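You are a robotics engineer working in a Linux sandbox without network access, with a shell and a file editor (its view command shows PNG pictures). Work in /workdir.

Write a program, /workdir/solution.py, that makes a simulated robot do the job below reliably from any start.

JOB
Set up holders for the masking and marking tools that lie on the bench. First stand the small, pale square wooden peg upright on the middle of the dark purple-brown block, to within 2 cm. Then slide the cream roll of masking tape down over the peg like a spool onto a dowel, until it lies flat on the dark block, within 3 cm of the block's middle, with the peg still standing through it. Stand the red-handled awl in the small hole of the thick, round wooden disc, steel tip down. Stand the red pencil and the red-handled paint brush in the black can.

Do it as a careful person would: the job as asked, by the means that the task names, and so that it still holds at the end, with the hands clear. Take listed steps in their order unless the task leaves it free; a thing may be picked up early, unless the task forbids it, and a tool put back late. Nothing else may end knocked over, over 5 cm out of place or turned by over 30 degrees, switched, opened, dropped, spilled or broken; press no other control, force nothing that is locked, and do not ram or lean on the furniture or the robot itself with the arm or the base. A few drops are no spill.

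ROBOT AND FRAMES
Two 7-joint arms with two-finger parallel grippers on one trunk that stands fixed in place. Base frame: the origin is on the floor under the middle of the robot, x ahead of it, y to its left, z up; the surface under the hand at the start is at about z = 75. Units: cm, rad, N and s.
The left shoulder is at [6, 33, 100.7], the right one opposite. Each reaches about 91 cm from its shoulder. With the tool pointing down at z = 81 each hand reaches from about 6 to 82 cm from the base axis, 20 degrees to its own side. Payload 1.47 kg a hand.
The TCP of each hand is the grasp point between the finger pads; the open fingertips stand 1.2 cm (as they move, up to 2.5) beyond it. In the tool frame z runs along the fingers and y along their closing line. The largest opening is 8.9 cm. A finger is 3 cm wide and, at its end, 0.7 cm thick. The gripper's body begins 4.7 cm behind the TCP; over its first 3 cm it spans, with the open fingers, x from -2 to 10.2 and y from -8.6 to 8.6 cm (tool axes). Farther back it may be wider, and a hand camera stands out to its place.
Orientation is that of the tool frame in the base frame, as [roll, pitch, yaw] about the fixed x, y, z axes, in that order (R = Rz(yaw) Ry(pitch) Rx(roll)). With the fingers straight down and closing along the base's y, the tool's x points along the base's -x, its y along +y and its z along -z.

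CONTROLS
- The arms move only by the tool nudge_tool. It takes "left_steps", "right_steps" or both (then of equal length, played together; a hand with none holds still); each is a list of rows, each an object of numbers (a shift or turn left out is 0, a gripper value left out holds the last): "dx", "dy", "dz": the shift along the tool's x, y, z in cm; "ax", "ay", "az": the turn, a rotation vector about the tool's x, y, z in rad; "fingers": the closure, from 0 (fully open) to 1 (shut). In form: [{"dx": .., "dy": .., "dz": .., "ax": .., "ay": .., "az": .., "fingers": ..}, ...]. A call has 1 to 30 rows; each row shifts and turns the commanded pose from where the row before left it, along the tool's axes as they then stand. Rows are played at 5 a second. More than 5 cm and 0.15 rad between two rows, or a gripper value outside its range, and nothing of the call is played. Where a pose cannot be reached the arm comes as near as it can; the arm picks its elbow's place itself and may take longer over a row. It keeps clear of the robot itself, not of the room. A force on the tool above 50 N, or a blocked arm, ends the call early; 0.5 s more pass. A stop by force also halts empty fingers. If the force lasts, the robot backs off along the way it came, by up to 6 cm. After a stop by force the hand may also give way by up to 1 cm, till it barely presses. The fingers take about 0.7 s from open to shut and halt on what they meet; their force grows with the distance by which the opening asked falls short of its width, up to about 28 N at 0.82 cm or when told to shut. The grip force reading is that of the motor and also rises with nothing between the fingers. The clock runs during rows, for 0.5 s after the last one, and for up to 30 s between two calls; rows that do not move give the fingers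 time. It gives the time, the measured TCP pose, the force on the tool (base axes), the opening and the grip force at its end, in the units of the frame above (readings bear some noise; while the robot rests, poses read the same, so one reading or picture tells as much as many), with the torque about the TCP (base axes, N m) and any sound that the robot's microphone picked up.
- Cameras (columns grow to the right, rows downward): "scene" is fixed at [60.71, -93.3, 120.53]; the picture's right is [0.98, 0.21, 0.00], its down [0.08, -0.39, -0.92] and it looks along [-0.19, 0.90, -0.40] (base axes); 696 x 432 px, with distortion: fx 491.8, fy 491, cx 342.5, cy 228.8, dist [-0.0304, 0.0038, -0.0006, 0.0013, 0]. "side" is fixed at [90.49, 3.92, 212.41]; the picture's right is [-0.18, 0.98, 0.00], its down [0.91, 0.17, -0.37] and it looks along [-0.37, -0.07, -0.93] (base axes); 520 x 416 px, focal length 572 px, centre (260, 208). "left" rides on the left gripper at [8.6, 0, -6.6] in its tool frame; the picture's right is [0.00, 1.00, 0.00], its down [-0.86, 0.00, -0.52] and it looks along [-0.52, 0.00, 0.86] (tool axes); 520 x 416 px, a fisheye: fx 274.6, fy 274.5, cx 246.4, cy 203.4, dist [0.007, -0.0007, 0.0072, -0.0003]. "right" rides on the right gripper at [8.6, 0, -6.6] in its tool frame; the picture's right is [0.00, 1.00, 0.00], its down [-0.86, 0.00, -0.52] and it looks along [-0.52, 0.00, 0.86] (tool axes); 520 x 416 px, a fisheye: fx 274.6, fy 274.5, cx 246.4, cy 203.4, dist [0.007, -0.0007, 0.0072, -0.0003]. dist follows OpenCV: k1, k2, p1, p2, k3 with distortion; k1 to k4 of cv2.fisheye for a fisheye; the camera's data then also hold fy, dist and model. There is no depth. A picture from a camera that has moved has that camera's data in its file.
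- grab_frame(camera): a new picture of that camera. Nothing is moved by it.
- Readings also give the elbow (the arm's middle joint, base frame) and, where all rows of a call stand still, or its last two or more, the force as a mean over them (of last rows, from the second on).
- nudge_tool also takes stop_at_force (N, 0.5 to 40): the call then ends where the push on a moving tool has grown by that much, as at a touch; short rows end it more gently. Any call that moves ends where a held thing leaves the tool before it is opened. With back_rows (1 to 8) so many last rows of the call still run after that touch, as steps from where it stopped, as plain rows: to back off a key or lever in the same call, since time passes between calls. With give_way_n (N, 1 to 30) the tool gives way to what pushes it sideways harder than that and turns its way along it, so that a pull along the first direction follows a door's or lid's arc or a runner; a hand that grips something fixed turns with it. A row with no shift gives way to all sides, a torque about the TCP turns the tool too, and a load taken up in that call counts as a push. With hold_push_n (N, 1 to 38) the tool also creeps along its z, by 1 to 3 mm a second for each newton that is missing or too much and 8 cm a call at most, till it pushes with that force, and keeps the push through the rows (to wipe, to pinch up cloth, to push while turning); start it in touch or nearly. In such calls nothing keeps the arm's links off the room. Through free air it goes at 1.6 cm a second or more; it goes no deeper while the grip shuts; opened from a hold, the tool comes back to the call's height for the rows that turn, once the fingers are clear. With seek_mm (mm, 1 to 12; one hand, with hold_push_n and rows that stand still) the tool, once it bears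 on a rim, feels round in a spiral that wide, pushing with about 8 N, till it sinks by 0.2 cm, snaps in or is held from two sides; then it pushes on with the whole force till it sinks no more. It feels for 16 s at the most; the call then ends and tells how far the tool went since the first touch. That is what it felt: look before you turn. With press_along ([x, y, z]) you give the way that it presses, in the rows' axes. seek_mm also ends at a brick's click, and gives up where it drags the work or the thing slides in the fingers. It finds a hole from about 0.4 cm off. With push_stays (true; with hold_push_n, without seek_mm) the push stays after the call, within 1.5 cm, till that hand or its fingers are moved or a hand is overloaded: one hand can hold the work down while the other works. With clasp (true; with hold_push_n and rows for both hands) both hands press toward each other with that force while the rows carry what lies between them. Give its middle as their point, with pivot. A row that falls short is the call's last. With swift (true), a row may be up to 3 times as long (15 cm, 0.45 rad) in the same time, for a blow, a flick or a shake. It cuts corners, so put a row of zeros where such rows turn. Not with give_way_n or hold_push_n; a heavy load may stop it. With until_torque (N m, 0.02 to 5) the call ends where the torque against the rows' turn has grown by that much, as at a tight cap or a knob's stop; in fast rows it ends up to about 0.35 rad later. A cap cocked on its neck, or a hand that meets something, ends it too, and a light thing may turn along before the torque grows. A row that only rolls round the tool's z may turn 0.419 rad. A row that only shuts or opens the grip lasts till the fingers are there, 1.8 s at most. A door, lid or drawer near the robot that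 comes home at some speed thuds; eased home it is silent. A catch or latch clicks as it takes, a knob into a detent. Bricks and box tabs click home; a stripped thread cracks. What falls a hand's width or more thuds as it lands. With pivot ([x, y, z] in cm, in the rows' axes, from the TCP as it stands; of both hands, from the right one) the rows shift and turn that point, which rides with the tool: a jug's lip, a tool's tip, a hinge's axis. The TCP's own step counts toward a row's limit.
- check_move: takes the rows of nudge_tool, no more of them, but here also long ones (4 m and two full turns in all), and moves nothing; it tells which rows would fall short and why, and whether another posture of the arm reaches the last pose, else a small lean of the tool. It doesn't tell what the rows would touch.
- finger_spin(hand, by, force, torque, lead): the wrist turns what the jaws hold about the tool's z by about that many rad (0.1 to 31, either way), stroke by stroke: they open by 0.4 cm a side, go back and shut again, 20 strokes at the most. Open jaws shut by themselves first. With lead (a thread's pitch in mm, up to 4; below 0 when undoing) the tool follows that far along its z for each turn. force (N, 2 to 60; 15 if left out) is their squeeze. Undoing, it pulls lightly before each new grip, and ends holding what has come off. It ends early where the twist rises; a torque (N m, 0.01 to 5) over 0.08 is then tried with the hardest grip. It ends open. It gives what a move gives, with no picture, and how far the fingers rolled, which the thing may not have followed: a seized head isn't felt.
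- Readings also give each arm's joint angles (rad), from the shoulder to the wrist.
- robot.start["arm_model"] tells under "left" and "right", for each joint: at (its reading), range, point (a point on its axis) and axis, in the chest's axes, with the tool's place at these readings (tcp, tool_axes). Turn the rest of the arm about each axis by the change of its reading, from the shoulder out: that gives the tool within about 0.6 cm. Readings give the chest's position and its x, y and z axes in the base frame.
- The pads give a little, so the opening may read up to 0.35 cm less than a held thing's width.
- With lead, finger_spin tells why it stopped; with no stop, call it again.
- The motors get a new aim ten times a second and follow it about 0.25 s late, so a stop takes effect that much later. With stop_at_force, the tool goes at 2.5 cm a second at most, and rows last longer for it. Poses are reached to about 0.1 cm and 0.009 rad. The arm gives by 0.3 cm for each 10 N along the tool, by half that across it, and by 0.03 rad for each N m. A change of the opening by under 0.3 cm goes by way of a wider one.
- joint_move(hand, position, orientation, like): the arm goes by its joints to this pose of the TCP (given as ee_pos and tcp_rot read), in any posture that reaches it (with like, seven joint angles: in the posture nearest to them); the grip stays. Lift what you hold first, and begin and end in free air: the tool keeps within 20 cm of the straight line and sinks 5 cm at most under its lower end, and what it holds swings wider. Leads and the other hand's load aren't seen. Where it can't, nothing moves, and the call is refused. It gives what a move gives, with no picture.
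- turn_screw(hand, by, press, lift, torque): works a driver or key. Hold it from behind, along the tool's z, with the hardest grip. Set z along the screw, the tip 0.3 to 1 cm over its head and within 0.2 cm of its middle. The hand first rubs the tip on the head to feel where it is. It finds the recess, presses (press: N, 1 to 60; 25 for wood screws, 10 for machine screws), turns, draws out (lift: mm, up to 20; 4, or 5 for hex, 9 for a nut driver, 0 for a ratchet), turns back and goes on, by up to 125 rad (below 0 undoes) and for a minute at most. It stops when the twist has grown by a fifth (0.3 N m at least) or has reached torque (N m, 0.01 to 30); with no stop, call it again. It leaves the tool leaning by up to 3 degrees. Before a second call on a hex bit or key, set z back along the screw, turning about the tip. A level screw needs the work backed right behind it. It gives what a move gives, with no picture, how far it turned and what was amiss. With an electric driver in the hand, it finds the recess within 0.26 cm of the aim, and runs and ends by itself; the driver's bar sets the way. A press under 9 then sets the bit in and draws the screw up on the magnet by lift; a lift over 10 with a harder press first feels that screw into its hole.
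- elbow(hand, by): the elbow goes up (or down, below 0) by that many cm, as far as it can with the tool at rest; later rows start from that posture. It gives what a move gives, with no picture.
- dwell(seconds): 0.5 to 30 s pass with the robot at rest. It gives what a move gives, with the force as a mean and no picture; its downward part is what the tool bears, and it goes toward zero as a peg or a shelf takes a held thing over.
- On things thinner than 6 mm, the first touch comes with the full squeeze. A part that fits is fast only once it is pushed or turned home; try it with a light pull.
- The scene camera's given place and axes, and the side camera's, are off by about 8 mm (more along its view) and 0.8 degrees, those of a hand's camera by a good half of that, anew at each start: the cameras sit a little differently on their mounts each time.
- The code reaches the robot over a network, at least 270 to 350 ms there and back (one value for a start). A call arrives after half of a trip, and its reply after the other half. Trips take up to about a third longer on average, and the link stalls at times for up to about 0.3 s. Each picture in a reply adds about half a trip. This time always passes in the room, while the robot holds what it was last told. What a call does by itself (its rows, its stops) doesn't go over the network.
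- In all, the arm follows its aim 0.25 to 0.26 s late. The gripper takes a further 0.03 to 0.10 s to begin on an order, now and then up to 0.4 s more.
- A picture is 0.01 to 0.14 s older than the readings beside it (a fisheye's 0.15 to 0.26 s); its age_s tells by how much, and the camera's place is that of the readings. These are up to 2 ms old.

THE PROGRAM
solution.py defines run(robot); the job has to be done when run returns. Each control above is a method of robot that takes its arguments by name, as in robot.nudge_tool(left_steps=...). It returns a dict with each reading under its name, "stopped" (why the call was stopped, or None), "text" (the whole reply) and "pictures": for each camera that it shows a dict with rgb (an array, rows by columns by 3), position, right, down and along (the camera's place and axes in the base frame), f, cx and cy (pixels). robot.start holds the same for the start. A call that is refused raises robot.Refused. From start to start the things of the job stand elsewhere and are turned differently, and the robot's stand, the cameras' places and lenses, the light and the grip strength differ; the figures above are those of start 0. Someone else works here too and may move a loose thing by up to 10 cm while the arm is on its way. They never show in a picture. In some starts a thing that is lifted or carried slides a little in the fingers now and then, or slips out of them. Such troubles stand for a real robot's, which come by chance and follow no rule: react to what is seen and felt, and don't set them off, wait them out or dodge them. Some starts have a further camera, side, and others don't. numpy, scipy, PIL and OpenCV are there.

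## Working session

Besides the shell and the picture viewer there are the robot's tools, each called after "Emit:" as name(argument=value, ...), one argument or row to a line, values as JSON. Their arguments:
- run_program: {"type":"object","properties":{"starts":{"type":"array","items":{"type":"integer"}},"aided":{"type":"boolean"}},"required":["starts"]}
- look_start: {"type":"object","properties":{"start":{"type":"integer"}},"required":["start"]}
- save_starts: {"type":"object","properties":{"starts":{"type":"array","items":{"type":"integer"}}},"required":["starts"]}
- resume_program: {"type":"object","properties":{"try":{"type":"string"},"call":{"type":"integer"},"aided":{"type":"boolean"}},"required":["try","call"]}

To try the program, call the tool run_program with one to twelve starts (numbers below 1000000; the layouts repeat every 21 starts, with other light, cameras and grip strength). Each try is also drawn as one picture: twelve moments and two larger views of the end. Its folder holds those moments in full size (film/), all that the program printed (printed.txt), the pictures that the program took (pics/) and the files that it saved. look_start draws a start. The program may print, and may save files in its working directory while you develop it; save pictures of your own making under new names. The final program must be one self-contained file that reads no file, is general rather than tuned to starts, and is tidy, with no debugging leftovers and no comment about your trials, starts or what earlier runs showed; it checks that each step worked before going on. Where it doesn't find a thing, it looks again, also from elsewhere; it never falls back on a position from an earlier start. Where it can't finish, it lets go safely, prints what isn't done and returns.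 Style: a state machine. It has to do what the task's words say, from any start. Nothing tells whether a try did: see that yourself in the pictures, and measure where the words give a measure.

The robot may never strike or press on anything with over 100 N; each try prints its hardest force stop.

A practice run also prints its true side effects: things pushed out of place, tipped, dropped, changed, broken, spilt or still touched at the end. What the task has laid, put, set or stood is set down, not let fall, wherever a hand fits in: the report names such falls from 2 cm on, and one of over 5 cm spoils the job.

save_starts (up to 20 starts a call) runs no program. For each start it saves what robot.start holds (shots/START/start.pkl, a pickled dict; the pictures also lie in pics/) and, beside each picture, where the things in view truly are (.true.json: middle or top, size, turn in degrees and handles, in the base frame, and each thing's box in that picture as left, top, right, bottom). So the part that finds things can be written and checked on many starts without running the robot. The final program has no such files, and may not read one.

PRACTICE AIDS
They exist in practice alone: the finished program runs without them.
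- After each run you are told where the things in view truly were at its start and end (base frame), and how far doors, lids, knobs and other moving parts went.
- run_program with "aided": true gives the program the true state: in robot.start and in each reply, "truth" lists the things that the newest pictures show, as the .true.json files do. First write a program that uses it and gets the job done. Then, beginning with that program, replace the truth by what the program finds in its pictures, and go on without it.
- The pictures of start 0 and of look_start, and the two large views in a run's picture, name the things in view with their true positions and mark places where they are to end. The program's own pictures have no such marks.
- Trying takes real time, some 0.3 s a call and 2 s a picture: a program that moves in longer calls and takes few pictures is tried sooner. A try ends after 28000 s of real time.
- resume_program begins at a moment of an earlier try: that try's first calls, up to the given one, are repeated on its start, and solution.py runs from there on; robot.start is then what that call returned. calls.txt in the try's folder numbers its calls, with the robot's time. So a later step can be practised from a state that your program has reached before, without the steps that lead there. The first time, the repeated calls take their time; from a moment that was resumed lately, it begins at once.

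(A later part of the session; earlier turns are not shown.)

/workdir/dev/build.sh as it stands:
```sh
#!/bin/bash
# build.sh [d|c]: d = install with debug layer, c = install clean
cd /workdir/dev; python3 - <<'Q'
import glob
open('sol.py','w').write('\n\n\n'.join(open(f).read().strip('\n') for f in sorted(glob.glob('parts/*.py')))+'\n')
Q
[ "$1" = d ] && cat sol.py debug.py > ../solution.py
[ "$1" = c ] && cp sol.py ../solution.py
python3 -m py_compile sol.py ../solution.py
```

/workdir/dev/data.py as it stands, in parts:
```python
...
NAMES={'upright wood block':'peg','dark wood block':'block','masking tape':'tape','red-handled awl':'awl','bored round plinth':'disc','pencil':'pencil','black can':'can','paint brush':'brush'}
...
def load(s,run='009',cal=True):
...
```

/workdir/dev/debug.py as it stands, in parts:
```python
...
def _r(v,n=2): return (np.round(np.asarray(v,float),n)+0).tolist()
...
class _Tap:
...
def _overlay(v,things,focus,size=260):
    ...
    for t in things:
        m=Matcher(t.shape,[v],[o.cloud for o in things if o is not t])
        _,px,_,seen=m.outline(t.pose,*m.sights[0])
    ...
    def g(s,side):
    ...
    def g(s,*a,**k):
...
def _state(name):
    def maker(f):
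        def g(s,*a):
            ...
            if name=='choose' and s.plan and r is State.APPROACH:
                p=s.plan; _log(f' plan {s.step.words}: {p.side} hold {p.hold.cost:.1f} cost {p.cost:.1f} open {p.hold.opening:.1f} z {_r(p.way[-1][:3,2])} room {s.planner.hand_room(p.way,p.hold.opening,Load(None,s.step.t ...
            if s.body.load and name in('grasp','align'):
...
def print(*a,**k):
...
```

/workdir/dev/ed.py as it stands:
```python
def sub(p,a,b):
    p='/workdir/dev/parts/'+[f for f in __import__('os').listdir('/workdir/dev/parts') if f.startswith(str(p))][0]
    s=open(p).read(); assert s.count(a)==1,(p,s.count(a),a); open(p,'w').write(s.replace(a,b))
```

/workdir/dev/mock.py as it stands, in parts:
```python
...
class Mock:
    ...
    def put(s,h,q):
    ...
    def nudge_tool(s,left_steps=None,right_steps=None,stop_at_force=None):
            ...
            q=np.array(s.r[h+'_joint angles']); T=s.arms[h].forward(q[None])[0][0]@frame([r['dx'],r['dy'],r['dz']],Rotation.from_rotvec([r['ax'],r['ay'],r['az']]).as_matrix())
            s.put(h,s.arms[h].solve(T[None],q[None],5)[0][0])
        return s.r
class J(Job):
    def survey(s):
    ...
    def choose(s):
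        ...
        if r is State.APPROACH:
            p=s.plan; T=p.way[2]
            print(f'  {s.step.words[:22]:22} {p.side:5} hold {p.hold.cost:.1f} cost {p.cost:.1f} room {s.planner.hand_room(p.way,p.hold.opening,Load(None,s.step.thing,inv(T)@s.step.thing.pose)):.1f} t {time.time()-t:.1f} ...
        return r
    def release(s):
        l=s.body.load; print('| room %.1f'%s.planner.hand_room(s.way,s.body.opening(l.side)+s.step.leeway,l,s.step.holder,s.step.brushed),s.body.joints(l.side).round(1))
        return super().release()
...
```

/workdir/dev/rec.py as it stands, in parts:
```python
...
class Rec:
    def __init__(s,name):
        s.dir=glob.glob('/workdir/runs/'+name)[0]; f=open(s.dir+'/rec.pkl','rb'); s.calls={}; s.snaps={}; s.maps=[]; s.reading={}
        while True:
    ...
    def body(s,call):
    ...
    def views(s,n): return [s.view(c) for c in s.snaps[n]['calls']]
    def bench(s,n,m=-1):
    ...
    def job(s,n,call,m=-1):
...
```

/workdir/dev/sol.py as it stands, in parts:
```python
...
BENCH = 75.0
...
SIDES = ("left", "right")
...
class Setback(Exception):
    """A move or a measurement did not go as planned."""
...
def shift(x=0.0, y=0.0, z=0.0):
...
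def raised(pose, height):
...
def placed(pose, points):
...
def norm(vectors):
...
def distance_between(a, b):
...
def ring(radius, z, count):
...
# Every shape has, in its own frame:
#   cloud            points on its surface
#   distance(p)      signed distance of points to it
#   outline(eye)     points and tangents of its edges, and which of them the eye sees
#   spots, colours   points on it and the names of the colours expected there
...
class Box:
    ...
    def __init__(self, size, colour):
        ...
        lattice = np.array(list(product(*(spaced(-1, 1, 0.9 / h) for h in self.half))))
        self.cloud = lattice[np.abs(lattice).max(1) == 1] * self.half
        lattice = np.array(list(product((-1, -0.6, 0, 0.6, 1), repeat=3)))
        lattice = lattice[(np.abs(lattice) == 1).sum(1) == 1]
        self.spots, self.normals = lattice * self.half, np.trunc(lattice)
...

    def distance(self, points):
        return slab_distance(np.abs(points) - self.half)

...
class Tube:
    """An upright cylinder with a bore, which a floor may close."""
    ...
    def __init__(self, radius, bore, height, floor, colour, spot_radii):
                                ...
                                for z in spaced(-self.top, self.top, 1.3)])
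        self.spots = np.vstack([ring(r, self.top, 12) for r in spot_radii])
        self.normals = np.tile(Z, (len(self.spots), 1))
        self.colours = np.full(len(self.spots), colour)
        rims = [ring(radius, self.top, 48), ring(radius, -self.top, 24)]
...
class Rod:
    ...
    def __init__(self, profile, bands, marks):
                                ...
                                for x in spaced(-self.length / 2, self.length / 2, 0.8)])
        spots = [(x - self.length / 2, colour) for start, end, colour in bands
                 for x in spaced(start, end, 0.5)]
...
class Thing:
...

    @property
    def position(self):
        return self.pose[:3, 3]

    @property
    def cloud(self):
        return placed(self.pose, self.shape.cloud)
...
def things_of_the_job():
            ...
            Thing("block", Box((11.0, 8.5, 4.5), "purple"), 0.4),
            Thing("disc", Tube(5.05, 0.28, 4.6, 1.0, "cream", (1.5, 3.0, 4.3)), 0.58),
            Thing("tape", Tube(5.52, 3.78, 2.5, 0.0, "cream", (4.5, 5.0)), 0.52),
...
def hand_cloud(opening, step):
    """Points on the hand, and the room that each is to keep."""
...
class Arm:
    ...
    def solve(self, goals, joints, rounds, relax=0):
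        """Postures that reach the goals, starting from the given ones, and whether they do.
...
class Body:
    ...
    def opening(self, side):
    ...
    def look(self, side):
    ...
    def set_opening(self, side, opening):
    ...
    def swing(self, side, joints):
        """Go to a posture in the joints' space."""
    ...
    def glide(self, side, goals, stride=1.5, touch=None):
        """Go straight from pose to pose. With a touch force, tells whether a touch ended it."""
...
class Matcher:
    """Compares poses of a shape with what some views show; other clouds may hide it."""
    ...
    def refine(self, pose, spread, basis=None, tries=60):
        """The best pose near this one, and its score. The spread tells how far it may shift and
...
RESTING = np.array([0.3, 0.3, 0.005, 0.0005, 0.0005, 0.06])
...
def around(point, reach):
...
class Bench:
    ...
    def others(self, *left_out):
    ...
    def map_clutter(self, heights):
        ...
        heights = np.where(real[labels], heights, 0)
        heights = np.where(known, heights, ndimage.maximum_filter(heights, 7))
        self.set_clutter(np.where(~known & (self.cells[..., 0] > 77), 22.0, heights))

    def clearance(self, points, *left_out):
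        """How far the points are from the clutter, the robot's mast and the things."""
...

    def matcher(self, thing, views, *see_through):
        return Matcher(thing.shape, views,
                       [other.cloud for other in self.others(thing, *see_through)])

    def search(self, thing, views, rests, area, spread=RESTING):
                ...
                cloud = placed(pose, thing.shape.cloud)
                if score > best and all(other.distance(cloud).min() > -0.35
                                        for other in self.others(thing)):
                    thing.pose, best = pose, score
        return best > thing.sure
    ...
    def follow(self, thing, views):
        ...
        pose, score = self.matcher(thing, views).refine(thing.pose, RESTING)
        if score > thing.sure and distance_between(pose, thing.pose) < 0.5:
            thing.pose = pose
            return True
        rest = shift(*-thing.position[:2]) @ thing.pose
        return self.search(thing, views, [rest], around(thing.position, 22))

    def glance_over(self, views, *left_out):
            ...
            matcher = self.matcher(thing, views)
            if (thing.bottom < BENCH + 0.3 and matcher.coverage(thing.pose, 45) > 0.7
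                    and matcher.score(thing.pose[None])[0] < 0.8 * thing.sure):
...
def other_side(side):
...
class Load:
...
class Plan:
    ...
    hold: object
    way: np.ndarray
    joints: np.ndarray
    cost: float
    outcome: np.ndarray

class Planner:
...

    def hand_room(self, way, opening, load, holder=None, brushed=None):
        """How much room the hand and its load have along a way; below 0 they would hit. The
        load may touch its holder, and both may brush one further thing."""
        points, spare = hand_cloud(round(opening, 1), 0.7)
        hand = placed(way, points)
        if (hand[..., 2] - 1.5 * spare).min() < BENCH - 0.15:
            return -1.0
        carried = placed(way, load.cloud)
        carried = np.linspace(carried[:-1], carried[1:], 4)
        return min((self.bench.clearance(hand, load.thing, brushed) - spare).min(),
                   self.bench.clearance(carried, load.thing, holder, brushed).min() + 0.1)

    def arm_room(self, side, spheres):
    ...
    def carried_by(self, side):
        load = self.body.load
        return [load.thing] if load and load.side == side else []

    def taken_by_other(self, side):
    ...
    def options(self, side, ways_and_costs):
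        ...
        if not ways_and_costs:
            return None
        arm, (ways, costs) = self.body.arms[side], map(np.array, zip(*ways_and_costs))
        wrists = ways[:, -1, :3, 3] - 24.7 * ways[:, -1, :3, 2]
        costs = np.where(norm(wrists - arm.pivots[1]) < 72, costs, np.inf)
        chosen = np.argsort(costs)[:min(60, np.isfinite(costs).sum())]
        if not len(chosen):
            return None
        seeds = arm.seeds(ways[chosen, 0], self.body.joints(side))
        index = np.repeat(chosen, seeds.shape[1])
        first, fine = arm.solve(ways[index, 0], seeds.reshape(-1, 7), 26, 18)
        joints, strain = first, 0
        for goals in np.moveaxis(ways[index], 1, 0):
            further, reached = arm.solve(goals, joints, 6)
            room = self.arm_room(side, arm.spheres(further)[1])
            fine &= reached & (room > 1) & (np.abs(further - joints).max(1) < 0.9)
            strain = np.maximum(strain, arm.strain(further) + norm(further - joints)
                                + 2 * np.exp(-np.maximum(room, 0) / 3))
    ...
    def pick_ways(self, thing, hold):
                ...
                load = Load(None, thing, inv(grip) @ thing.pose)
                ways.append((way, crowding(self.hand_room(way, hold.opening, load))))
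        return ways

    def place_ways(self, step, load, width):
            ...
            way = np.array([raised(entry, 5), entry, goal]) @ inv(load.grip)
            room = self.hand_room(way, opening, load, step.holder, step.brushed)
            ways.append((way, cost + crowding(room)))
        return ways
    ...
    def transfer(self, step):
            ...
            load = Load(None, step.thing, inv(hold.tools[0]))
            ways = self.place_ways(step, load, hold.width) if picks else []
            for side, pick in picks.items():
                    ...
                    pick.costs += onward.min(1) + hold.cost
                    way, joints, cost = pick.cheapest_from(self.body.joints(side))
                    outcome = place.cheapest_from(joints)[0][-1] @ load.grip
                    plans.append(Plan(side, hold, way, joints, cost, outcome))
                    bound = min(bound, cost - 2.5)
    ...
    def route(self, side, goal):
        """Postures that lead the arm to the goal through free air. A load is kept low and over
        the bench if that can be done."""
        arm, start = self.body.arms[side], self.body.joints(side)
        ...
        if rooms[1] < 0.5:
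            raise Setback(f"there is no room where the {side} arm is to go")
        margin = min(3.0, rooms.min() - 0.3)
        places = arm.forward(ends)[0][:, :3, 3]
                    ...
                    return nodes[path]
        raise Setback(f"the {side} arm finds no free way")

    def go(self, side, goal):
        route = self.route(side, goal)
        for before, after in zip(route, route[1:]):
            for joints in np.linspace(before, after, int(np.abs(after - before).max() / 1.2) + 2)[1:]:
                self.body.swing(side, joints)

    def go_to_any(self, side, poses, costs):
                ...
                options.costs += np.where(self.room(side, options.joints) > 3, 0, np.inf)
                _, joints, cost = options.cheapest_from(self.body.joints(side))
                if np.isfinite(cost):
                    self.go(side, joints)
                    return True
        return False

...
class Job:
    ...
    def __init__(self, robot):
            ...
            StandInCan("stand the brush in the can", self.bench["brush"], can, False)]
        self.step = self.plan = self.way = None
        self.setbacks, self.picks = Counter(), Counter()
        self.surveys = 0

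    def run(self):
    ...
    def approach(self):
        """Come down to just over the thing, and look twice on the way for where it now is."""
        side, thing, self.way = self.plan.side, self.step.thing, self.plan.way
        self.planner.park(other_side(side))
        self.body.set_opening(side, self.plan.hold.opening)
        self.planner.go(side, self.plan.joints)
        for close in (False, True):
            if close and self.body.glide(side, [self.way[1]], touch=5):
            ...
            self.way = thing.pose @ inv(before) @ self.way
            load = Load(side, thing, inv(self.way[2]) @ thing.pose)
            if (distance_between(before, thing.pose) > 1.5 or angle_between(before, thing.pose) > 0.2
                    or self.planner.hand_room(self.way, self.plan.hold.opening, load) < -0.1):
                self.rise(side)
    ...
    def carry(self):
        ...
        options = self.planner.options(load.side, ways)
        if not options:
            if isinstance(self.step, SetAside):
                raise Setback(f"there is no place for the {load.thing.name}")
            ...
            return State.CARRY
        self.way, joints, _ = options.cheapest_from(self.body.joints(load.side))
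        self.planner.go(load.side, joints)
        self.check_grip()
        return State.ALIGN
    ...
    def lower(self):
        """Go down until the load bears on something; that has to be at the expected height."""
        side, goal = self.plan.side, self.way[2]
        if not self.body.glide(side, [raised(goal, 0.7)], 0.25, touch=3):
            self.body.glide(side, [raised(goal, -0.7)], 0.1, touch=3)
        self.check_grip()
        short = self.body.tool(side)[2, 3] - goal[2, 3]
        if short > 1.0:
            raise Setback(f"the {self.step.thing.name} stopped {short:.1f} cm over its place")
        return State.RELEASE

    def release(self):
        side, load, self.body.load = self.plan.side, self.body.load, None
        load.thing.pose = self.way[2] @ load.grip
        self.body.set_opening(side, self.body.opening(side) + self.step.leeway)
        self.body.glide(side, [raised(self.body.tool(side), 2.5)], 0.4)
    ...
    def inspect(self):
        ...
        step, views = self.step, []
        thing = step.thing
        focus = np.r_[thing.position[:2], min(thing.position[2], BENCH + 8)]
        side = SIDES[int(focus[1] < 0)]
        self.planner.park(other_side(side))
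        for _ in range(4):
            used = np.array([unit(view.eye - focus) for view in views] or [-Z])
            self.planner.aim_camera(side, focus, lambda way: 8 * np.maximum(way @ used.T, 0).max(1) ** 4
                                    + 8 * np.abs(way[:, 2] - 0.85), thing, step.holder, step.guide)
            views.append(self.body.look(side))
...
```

View /tmp/m.png

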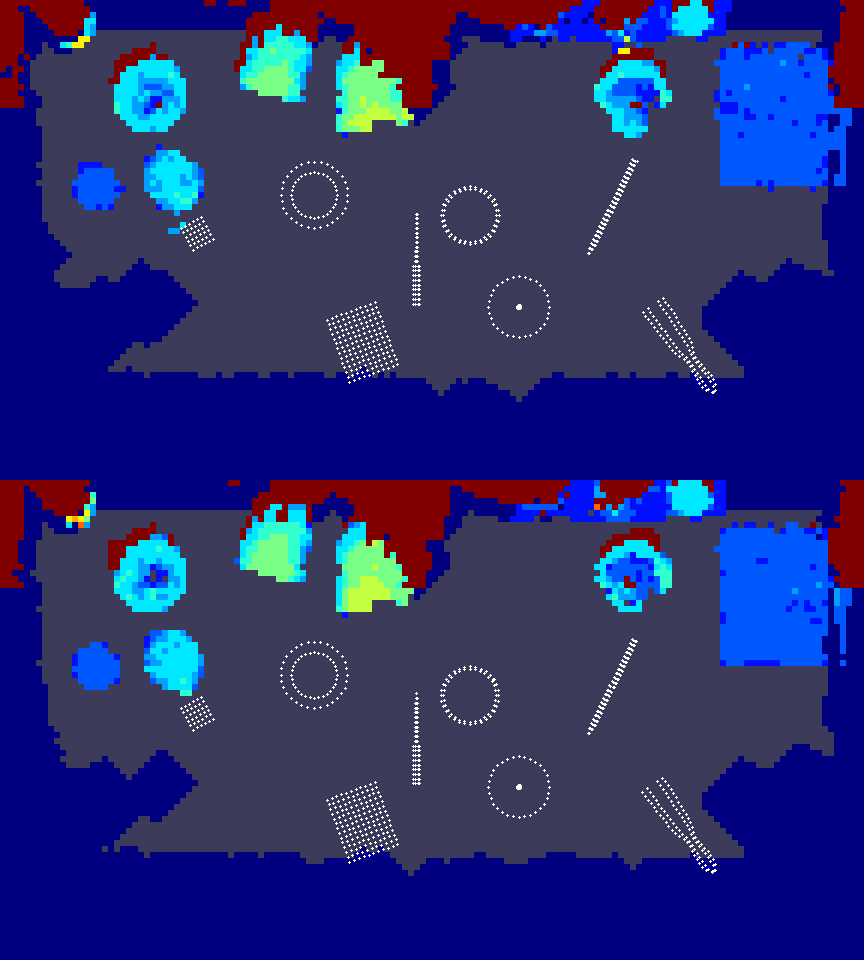

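```bash
cd /workdir/runs/010_start107/ov; cat > /workdir/dev/ov.py <<'P'
import sys,glob,cv2,numpy as np
# ov.py RUN n n n ... -> /tmp/m.png
ims=[]
for a in sys.argv[1:]:
    if '_' in a: run=glob.glob('/workdir/runs/'+a)[0]; continue
    f=glob.glob(f'{run}/ov/{int(a):03d}_*')[0]; im=cv2.imread(f)
    for k in range(0,im.shape[1],520):
        t=im[:,k:k+520].copy(); cv2.putText(t,run[-6:]+' '+f.split('/')[-1][:-4],(4,18),0,.55,(0,255,255),2); ims.append(t)
c=min(3,len(ims)) if len(ims)!=4 else 2
while len(ims)%c: ims.append(ims[0]*0)
m=np.vstack([np.hstack(ims[i:i+c]) for i in range(0,len(ims),c)])
if m.shape[1]>1300: m=cv2.resize(m,None,fx=.8,fy=.8,interpolation=cv2.INTER_AREA)
cv2.imwrite('/tmp/m.png',m)
P
python3 /workdir/dev/ov.py 010_start107 56 010_start105 28 31 56
```

```text
(no output)
```

View /tmp/m.png

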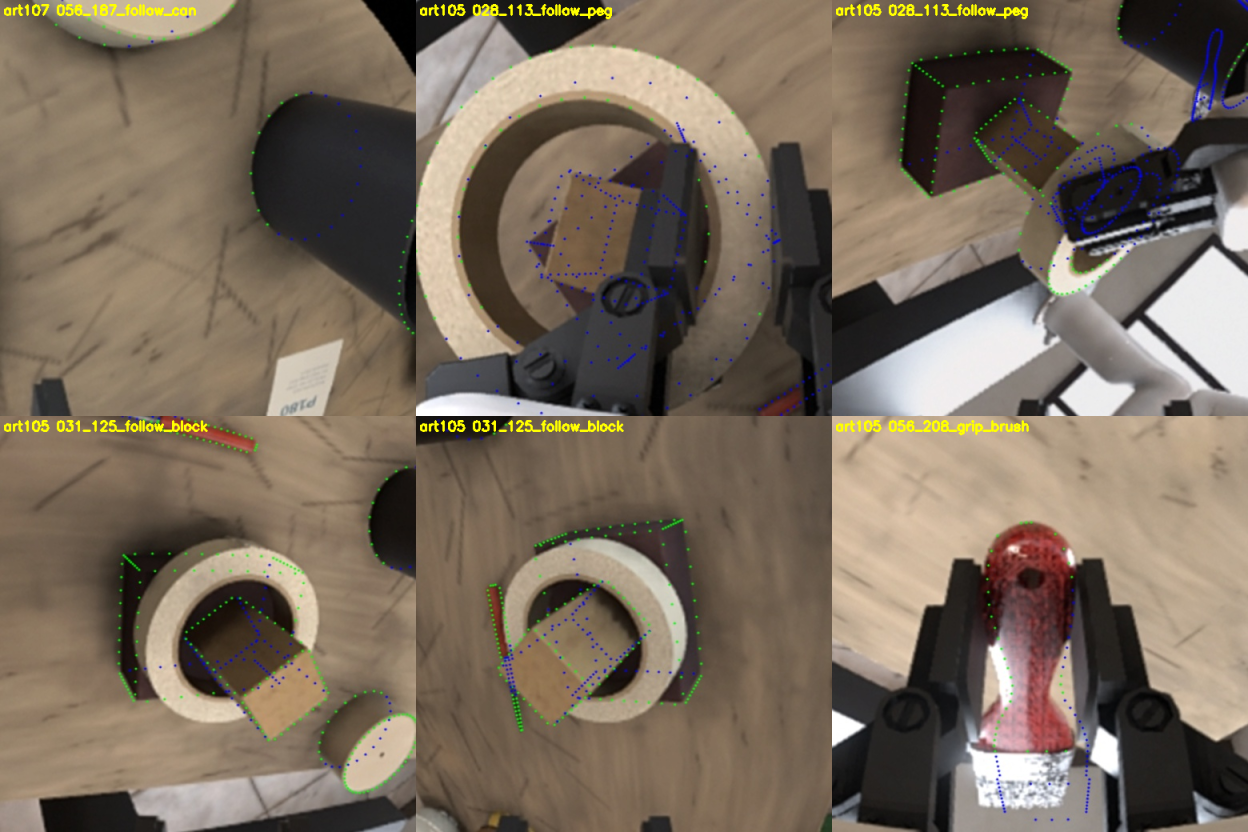

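```bash
cd /workdir/dev; cat > tr.py <<'P'
# tr.py RUN from to name name : truth per call
from rec import *
from data import NAMES
R=Rec(sys.argv[1]); last=None
for c in range(int(sys.argv[2]),int(sys.argv[3])+1):
    n,k,r=R.calls[c]; T={NAMES.get(t['name']):t for t in r.get('truth') or []}
    s=' | '.join(f"{a} {T[a]['centre']} y{T[a]['yaw']:.0f} t{T[a]['tilt']}" for a in sys.argv[4:] if a in T)
    if s!=last: print(c,n[:5],s)
    last=s
P
mv tr.py trace_truth.py; python3 trace_truth.py 010_start105 112 120 peg tape; grep -E "== (lower|inspect)" ../runs/010_start107/log.txt;  python3 trace_truth.py 010_start107 120 131 peg tape; python3 trace_truth.py 010_start105 149 155 awl disc;  python3 trace_truth.py 010_start105 183 188 pencil; python3 trace_truth.py 010_start105 222 228 brush
```

```text
112 grab_ peg [47.6, 1.3, 83.4] y-135 t0 | tape [47.7, 1.4, 89.5] y101 t1
113 grab_ peg [47.6, 1.3, 83.4] y-135 t0 | tape [47.7, 1.4, 89.6] y101 t1
114 nudge peg [47.6, 1.3, 83.4] y-135 t0 | tape [48.4, 1.4, 82.2] y102 t0
115 nudge peg [47.6, 1.3, 83.4] y-135 t0 | tape [48.4, 1.5, 81.3] y102 t0
116 nudge peg [47.6, 1.3, 83.4] y-135 t0 | tape [48.2, 1.6, 80.8] y102 t0
117 nudge peg [47.6, 1.3, 83.4] y-136 t0 | tape [48.2, 1.6, 80.7] y102 t0
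118 nudge peg [47.6, 1.2, 83.4] y-137 t0 | tape [48.2, 1.6, 80.7] y102 t0
[94 206s] == lower stand the peg on the block
[99 218s] == inspect stand the peg on the block
[129 272s] == lower slide the tape over the peg
[135 290s] == inspect slide the tape over the peg
[171 356s] == lower stand the awl in the disc
[176 368s] == inspect stand the awl in the disc
[203 430s] == lower stand the pencil in the can
[209 453s] == inspect stand the pencil in the can
[238 518s] == lower stand the brush in the can
[244 542s] == inspect stand the brush in the can
120 joint peg [38.5, 6.9, 83.4] y75 t0 | tape [38.8, 6.7, 94.4] y-162 t2
124 nudge peg [38.5, 6.9, 83.4] y75 t0 | tape [38.6, 6.8, 89.4] y-162 t1
127 nudge peg [38.5, 6.9, 83.4] y75 t0 | tape [38.7, 6.7, 89.5] y-162 t2
130 nudge peg [38.5, 6.9, 83.4] y75 t0 | tape [39.0, 7.1, 82.1] y-162 t1
131 nudge peg [38.5, 6.9, 83.4] y75 t0 | tape [39.1, 7.1, 81.3] y-162 t1
149 grab_ awl [36.3, -20.6, 87.6] y29 t0 | disc [36.3, -20.7, 77.3] y36 t0
150 nudge awl [36.3, -20.7, 84.4] y29 t0 | disc [36.3, -20.7, 77.3] y36 t0
151 nudge awl [36.3, -20.7, 84.1] y29 t0 | disc [36.3, -20.7, 77.3] y36 t0
152 nudge awl [36.4, -21.5, 84.0] y28 t8 | disc [36.3, -20.7, 77.3] y36 t0
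183 nudge pencil [60.9, -17.2, 84.5] y98 t71
184 nudge pencil [60.9, -17.3, 83.6] y99 t71
185 nudge pencil [58.9, -17.0, 82.5] y72 t58
222 nudge brush [56.8, -15.6, 90.1] y153 t90
223 nudge brush [56.8, -15.6, 84.9] y-92 t90
224 nudge brush [56.9, -15.6, 84.2] y-116 t90
225 nudge brush [56.7, -15.6, 84.2] y-18 t91
226 nudge brush [56.8, -15.7, 84.2] y-18 t90
```

```bash
cd /workdir/dev; python3 - <<'P'
from ed import sub
# convex pieces for hiding
sub(20,"""#   cloud            points on its surface
""","""#   cloud            points on its surface
#   pieces           clouds whose hulls make it up
""")
sub(20,"""        self.cloud = lattice[np.abs(lattice).max(1) == 1] * self.half
""","""        self.cloud = lattice[np.abs(lattice).max(1) == 1] * self.half
        self.pieces = [self.cloud]
""")
sub(20,"""        self.spots = np.vstack([ring(r, self.top, 12) for r in spot_radii])
        self.normals = np.tile(Z, (len(self.spots), 1))
""","""        self.pieces = [self.cloud[(np.arange(len(self.cloud)) - first) % 32 < 5]
                       for first in range(0, 32, 4)]
        wall = ring(radius, 0, 12)
        self.spots = np.vstack([ring(r, self.top, 12) for r in spot_radii] + [wall] * dark)
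        self.normals = np.vstack([Z] * 12 * len(spot_radii) + [wall / radius] * dark)
""".replace("] * dark)","] * (colour == \"black\"))"))
sub(20,"""        spots = [(x - self.length / 2, colour) for""","""        self.pieces = [self.cloud]
        spots = [(x - self.length / 2, colour) for""")
sub(20,'Tube(5.05, 0.28, 4.6, 1.0, "cream"','Tube(5.05, 0.28, 4.6, 1.5, "cream"')
sub(60,"""    def matcher(self, thing, views, *see_through):
        return Matcher(thing.shape, views,
                       [other.cloud for other in self.others(thing, *see_through)])
""","""    def matcher(self, thing, views):
        return Matcher(thing.shape, views, [placed(other.pose, piece) for other in self.others(thing)
                                            for piece in other.shape.pieces])
""")
sub(60,"""        heights = np.where(known, heights, ndimage.maximum_filter(heights, 7))
""","""        heights = np.where(known | (apart < 1.3), heights, ndimage.maximum_filter(heights, 7))
""")
sub(60,"""                if score > best and all(other.distance(cloud).min() > -0.35
                                        for other in self.others(thing)):
""","""                if score > best and all(other.distance(cloud).min() > -0.35
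                                        for other in self.others(thing) if other.lies_on_bench):
""")
sub(60,"""        if score > thing.sure and distance_between(pose, thing.pose) < 0.5:
            thing.pose = pose
            return True
        rest = shift(*-thing.position[:2]) @ thing.pose
        return self.search(thing, views, [rest], around(thing.position, 22))
""","""        if distance_between(pose, thing.pose) > 0.5:
            score = 0
        rest = shift(*-thing.position[:2]) @ thing.pose
        if score < thing.sure and self.search(thing, views, [rest], around(thing.position, 22)):
            return True
        if score > 0.7 * thing.sure:
            thing.pose = pose
        return score > 0.7 * thing.sure
""")
sub(60,"if (thing.bottom < BENCH + 0.3 and matcher","if (thing.lies_on_bench and matcher")
sub(20,"""    def distance(self, points):
        return self.shape.distance(local""","""    @property
    def lies_on_bench(self):
        return self.bottom < BENCH + 0.3 and self.top < BENCH + 13

    def distance(self, points):
        return self.shape.distance(local""")
# planner: the load's room is only checked once it is off its place
sub(70,"""    def hand_room(self, way, opening, load, holder=None, brushed=None):
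        \"\"\"How much room the hand and its load have along a way; below 0 they would hit. The
        load may touch its holder, and both may brush one further thing.\"\"\"
        points, spare = hand_cloud(round(opening, 1), 0.7)
        hand = placed(way, points)
        if (hand[..., 2] - 1.5 * spare).min() < BENCH - 0.15:
            return -1.0
        carried = placed(way, load.cloud)
        carried = np.linspace(carried[:-1], carried[1:], 4)
        return min((self.bench.clearance(hand, load.thing, brushed) - spare).min(),
                   self.bench.clearance(carried, load.thing, holder, brushed).min() + 0.1)
""","""    def hand_room(self, way, opening, *left_out):
        \"\"\"How much room the hand has along a way; below 0 it would hit something.\"\"\"
        points, spare = hand_cloud(round(opening, 1), 0.7)
        hand = placed(way, points)
        if (hand[..., 2] - 1.5 * spare).min() < BENCH - 0.15:
            return -1.0
        return (self.bench.clearance(hand, *left_out) - spare).min()

    def load_room(self, way, load, *left_out):
        carried = placed(way, load.cloud)
        carried = np.linspace(carried[:-1], carried[1:], 4)
        return self.bench.clearance(carried, load.thing, *left_out).min() + 0.1
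""")
sub(70,"""                ways.append((way, crowding(self.hand_room(way, hold.opening, load))))
""","""                room = min(self.hand_room(way, hold.opening, thing), self.load_room(way[:2], load) + 0.5)
                ways.append((way, crowding(room)))
""")
sub(70,"""            room = self.hand_room(way, opening, load, step.holder, step.brushed)
""","""            room = self.hand_room(way, opening, load.thing, step.brushed)
            if room > 0:
                room = min(room, self.load_room(way, load, step.holder, step.brushed))
""")
sub(90,"""            load = Load(side, thing, inv(self.way[2]) @ thing.pose)
""","")
sub(90,"self.planner.hand_room(self.way, self.plan.hold.opening, load) < -0.1","self.planner.hand_room(self.way, self.plan.hold.opening, thing) < -0.1")
# routes: None when there is none; go_to_any tries others
sub(70,"""        \"\"\"Postures that lead the arm to the goal through free air. A load is kept low and over
        the bench if that can be done.\"\"\"""","""        \"\"\"Postures that lead the arm to the goal through free air, or None. A load is kept low
        and over the bench if that can be done.\"\"\"""")
sub(70,"""            raise Setback(f"there is no room where the {side} arm is to go")
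""","""            return None
""")
sub(70,"""        raise Setback(f"the {side} arm finds no free way")

    def go(self, side, goal):
        route = self.route(side, goal)
        for before, after in zip(route, route[1:]):
            for joints in np.linspace(before, after, int(np.abs(after - before).max() / 1.2) + 2)[1:]:
                self.body.swing(side, joints)
""","""        return None

    def go(self, side, options):
        \"\"\"Bring the arm to the beginning of a cheap one of the ways. Returns that way, or None.\"\"\"
        for _ in range(4):
            way, goal, cost = options.cheapest_from(self.body.joints(side))
            route = self.route(side, goal) if np.isfinite(cost) else None
            if route is not None:
                for before, after in zip(route, route[1:]):
                    count = int(np.abs(after - before).max() / 1.2) + 2
                    for joints in np.linspace(before, after, count)[1:]:
                        self.body.swing(side, joints)
                return way
            options.costs[norm(options.joints - goal) < 0.8] = np.inf
        return None
""")
sub(70,"""                _, joints, cost = options.cheapest_from(self.body.joints(side))
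                if np.isfinite(cost):
                    self.go(side, joints)
                    return True
""","""                if self.go(side, options) is not None:
                    return True
""")
sub(70,"""    way: np.ndarray
    joints: np.ndarray
    cost: float
    outcome""","""    options: Options
    cost: float
    outcome""")
sub(70,"""                    way, joints, cost = pick.cheapest_from(self.body.joints(side))
""","""                    _, joints, cost = pick.cheapest_from(self.body.joints(side))
""")
sub(70,"Plan(side, hold, way, joints, cost, outcome)","Plan(side, hold, pick, cost, outcome)")
sub(90,"""        side, thing, self.way = self.plan.side, self.step.thing, self.plan.way
        self.planner.park(other_side(side))
        self.body.set_opening(side, self.plan.hold.opening)
        self.planner.go(side, self.plan.joints)
""","""        side, thing, self.way = self.plan.side, self.step.thing, None
        self.planner.park(other_side(side))
        self.body.set_opening(side, self.plan.hold.opening)
        self.way = self.planner.go(side, self.plan.options)
        if self.way is None:
            raise Setback(f"the {side} arm finds no free way to the {thing.name}")
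""")
sub(90,"""        if not options:
            if isinstance""","""        self.way = None
        self.way = options and self.planner.go(load.side, options)
        if self.way is None:
            if isinstance""")
sub(90,"""        self.way, joints, _ = options.cheapest_from(self.body.joints(load.side))
        self.planner.go(load.side, joints)
""","")
sub(90,"""            raise Setback(f"the {self.step.thing.name} stopped {short:.1f} cm over its place")
        return State.RELEASE
""","""            raise Setback(f"the {self.step.thing.name} stopped {short:.1f} cm over its place")
        if self.step.holder:
            self.fit_grip([self.body.look(hand) for hand in SIDES])
            if not self.step.achieved():
                raise Setback(f"the {self.step.thing.name} has shifted in the fingers")
        return State.RELEASE
""")
sub(90,"""        load.thing.pose = self.way[2] @ load.grip
""","""        load.thing.pose = raised(load.thing.pose, self.step.level - load.thing.bottom)
""".replace("raised(load.thing.pose, self.step.level - load.thing.bottom)","self.step.settled(load.thing.pose)"))
P
grep -n "settled" parts/*.py
```

```text
parts/90_job.py:83:        settled = [step.thing for step in self.steps if self.is_done(step)]
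parts/90_job.py:84:        wanted = [thing for thing in self.bench.things if thing not in settled]
parts/90_job.py:252:        load.thing.pose = self.step.settled(load.thing.pose)
```

```bash
cd /workdir/dev; python3 - <<'P'
from ed import sub
sub(90,"""        side, goal = self.plan.side, self.way[2]
        if not self.body.glide(side, [raised(goal, 0.7)], 0.25, touch=3):
            self.body.glide(side, [raised(goal, -0.7)], 0.1, touch=3)
""","""        side, goal = self.plan.side, self.way[2]
        self.place = goal @ self.body.load.grip
        touched = (self.body.glide(side, [raised(goal, 0.7)], 0.3, touch=3)
                   or self.body.glide(side, [raised(goal, -0.7)], 0.1, touch=3))
""")
sub(90,"""        if self.step.holder:
            self.fit_grip([self.body.look(hand) for hand in SIDES])
            if not self.step.achieved():
                raise Setback(f"the {self.step.thing.name} has shifted in the fingers")
""","""        if not touched and not (self.fit_grip([self.body.look(hand) for hand in SIDES])
                                and self.step.achieved()):
            raise Setback(f"the {self.step.thing.name} did not come to bear on anything")
""")
sub(90,"self.step.settled(load.thing.pose)","self.place")
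sub(90,"self.step = self.plan = self.way = None","self.step = self.plan = self.way = self.place = None")
sub(90,"""        thing = step.thing
        last, thing.pose = thing.pose, None
        for other in (step.holder, step.guide):
            if other:
                self.bench.follow(other, views)
        thing.pose = last
        matcher, guesses = self.bench.matcher(thing, views, step.holder), step.guesses()
""","""        thing = step.thing
        for other in dict.fromkeys((step.holder, step.guide)):
            if other:
                self.bench.follow(other, views)
        matcher, guesses = self.bench.matcher(thing, views), step.guesses()
""")
sub(90,"""        self.way = None
        self.way = options and""","""        self.way = options and""")
sub(90,"""        load = self.body.load
        self.planner.park(other_side(load.side))
""","""        load, self.way = self.body.load, None
        self.planner.park(other_side(load.side))
""")
s=open('debug.py').read()
s=s.replace("z {_r(p.way[-1][:3,2])} room {s.planner.hand_room(p.way,p.hold.opening,Load(None,s.step.thing,inv(p.way[-1])@s.step.thing.pose)):.1f}')","z {_r(w[-1][:3,2])} room {s.planner.hand_room(w,p.hold.opening,s.step.thing):.1f}')").replace("p=s.plan; _log","p=s.plan; w=p.options.cheapest_from(s.body.joints(p.side))[0]; _log")
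s=s.replace("[o.cloud for o in things if o is not t]","[placed(o.pose,p) for o in things if o is not t for p in o.shape.pieces]")
open('debug.py','w').write(s)
s=open('mock.py').read()
s=s.replace("p=s.plan; T=p.way[2]","p=s.plan; w=p.options.cheapest_from(s.body.joints(p.side))[0]").replace("s.planner.hand_room(p.way,p.hold.opening,Load(None,s.step.thing,inv(T)@s.step.thing.pose))","s.planner.hand_room(w,p.hold.opening,s.step.thing)")
s=s.replace("s.planner.hand_room(s.way,s.body.opening(l.side)+s.step.leeway,l,s.step.holder,s.step.brushed)","min(s.planner.hand_room(s.way,s.body.opening(l.side)+s.step.leeway,l.thing,s.step.brushed),s.planner.load_room(s.way,l,s.step.holder,s.step.brushed))")
s=s.replace("            s.put(h,s.arms[h].solve(T[None],q[None],5)[0][0])\n","            s.put(h,s.arms[h].solve(T[None],q[None],5)[0][0])\n            if stop_at_force==3 and r['dx']**2+r['dy']**2+r['dz']**2<.0121 and r is (left_steps or right_steps)[7]: s.r['stopped']='force'; break\n")
open('mock.py','w').write(s)
P
grep -n "wall" parts/20_shapes.py; bash build.sh d; ls /tmp/world* 2>/dev/null | head -3; python3 mock.py 105 107 | cut -c1-200
python3 - <<'P'
from rec import *
for run,ns in (('010_start105',(12,14,16,26,28,31,32,37,41,47,51,57,63)),('010_start107',(56,))):
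    R=Rec(run)
    for n in ns:
        b=R.bench(n); t=b[R.snaps[n]['name']]
        for o in b.things:
            if o.pose is None: o.pose=R.snaps[n+2]['poses'][o.name] if R.snaps[n+2]['poses'][o.name] is not None else R.snaps[n+3]['poses'][o.name]
        m=b.matcher(t,R.views(n)); p,s=m.refine(t.pose,RESTING); print(n,t.name,round(s,2),(p[:3,3]-R.snaps[n]['truth'][t.name]['centre']).round(2))
    if run=='010_start105':
      for n in (18,33,43,53,65):
        j=R.job(n,R.snaps[n]['calls'][-1]); st=[s for s in j.steps if s.thing.name==R.snaps[n]['name']][0]; st.thing.pose=R.snaps[n]['before']
        m=j.bench.matcher(st.thing,R.views(n)); g=st.guesses(); p,s=m.refine(g[np.argmax(m.score(g))],st.play,tries=200); print(n,st.thing.name,round(s,2),(p[:3,3]-R.snaps[n]['truth'][st.thing.name]['centre']).round(2))
P
```

```text
53:        wall = ring(radius, 0, 12)
54:        self.spots = np.vstack([ring(r, self.top, 12) for r in spot_radii] + [wall] * (colour == "black"))
55:        self.normals = np.vstack([Z] * 12 * len(spot_radii) + [wall / radius] * (colour == "black"))
/tmp/world100.pkl
/tmp/world101.pkl
/tmp/world103.pkl
105
  stand the peg on the b left  hold 0.6 cost 1.7 room 7.2 t 1.7 obs True d34 el20 across 0.91 t1.2 | room 3.7 [ 0.6  0.3  0.   2.  -0.   0.8 -1.7]
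stand the peg on the block: done
  set the awl aside      left  hold 3.0 cost 12.2 room 0.4 t 7.4 | room 4.0 [ 0.5  0.8 -0.   1.5  0.1  1.  -1.2]
set the awl aside: done
  slide the tape over th right hold 0.0 cost 4.8 room 8.2 t 3.6 obs True d27 el20 across 0.94 t1.1 | room 0.9 [ 1.   0.4 -0.   2.2 -1.2  1.1  2.5]
slide the tape over the peg: done
  stand the awl in the d right hold 1.6 cost 5.6 room 1.4 t 2.5 obs True d34 el20 across 0.85 t0.6 | room 4.5 [ 1.2  0.6 -0.1  2.1 -0.8  1.8  2.8]
stand the awl in the disc: done
  stand the pencil in th right hold 1.3 cost 5.3 room 3.0 t 11.8 obs False d81 el18 across 0.11 t0.3 | room 1.7 [ 0.7  0.8 -0.1  1.3 -1.   1.7  2.3]
stand the pencil in the can: done
  stand the brush in the right hold 0.8 cost 7.7 room 4.8 t 7.5 obs True d27 el20 across 0.93 t1.1 | room 2.0 [ 1.1  0.9 -0.3  2.2  1.3 -1.3 -0. ]
stand the brush in the can: done
All done.
 time 72 travel 53 moves 55 joint room 0.28
107
  stand the peg on the b left  hold 0.6 cost 2.6 room 2.7 t 1.2 obs True d27 el20 across 0.81 t1.2 | room 3.7 [ 0.7 -0.   0.   2.4 -0.   0.7 -2.5]
stand the peg on the block: done
  slide the tape over th left  hold 0.0 cost 4.4 room 4.4 t 3.3 obs True d27 el20 across 0.89 t1.1 | room 0.9 [ 0.1  0.6  0.3  1.8  0.3  1.6 -2.7]
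slide the tape over the peg: done
  stand the awl in the d right hold 0.8 cost 4.0 room 1.6 t 1.3 obs True d27 el20 across 0.91 t1.1 | room 5.3 [-0.2  0.9  0.1  1.5  0.8  2.1 -2.6]
stand the awl in the disc: done
  stand the pencil in th right hold 1.3 cost 5.7 room 3.2 t 12.0 obs True d34 el20 across 0.60 t0.7 | room 1.7 [ 0.8  1.  -0.1  1.1 -1.   1.9  2.3]
stand the pencil in the can: done
  stand the brush in the right hold 0.8 cost 9.5 room 27.8 t 6.7 obs True d34 el20 across 0.60 t0.6 | room 0.3 [ 0.7  1.   0.   1.1 -1.   1.9  2.3]
stand the brush in the can: done
All done.
 time 59 travel 54 moves 57 joint room 0.35
12 block 0.7 [ 0.1  -0.02  0.05]
14 block 0.52 [0.12 0.01 0.05]
16 block 0.61 [0.   0.02 0.05]
26 peg 0.62 [-0.01 -0.05 -0.  ]
28 peg 0.49 [ 0.17  0.11 -0.  ]
31 block 0.41 [ 0.14 -0.05  0.05]
32 peg 0.58 [-0.05 -0.02 -0.  ]
37 disc 0.73 [-0.02  0.13 -0.  ]
41 disc 0.64 [-0.01 -0.05 -0.  ]
47 can 0.74 [ 0.04 -0.13 -0.  ]
51 can 0.67 [ 0.04 -0.02  0.  ]
57 can 0.72 [-0.01 -0.05 -0.  ]
63 can 0.6 [ 0.02 -0.01 -0.  ]
18 peg 0.6 [ 0.07 -0.01 -0.  ]
33 tape 0.84 [ 0.04 -0.08  0.05]
43 awl 0.75 [ 0.05  0.08 -0.13]
53 pencil 0.71 [-0.05 -0.3   0.57]
65 brush 0.73 [ 0.13  0.28 -0.16]
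56 can 0.45 [ 0.   0.1 -0. ]
```

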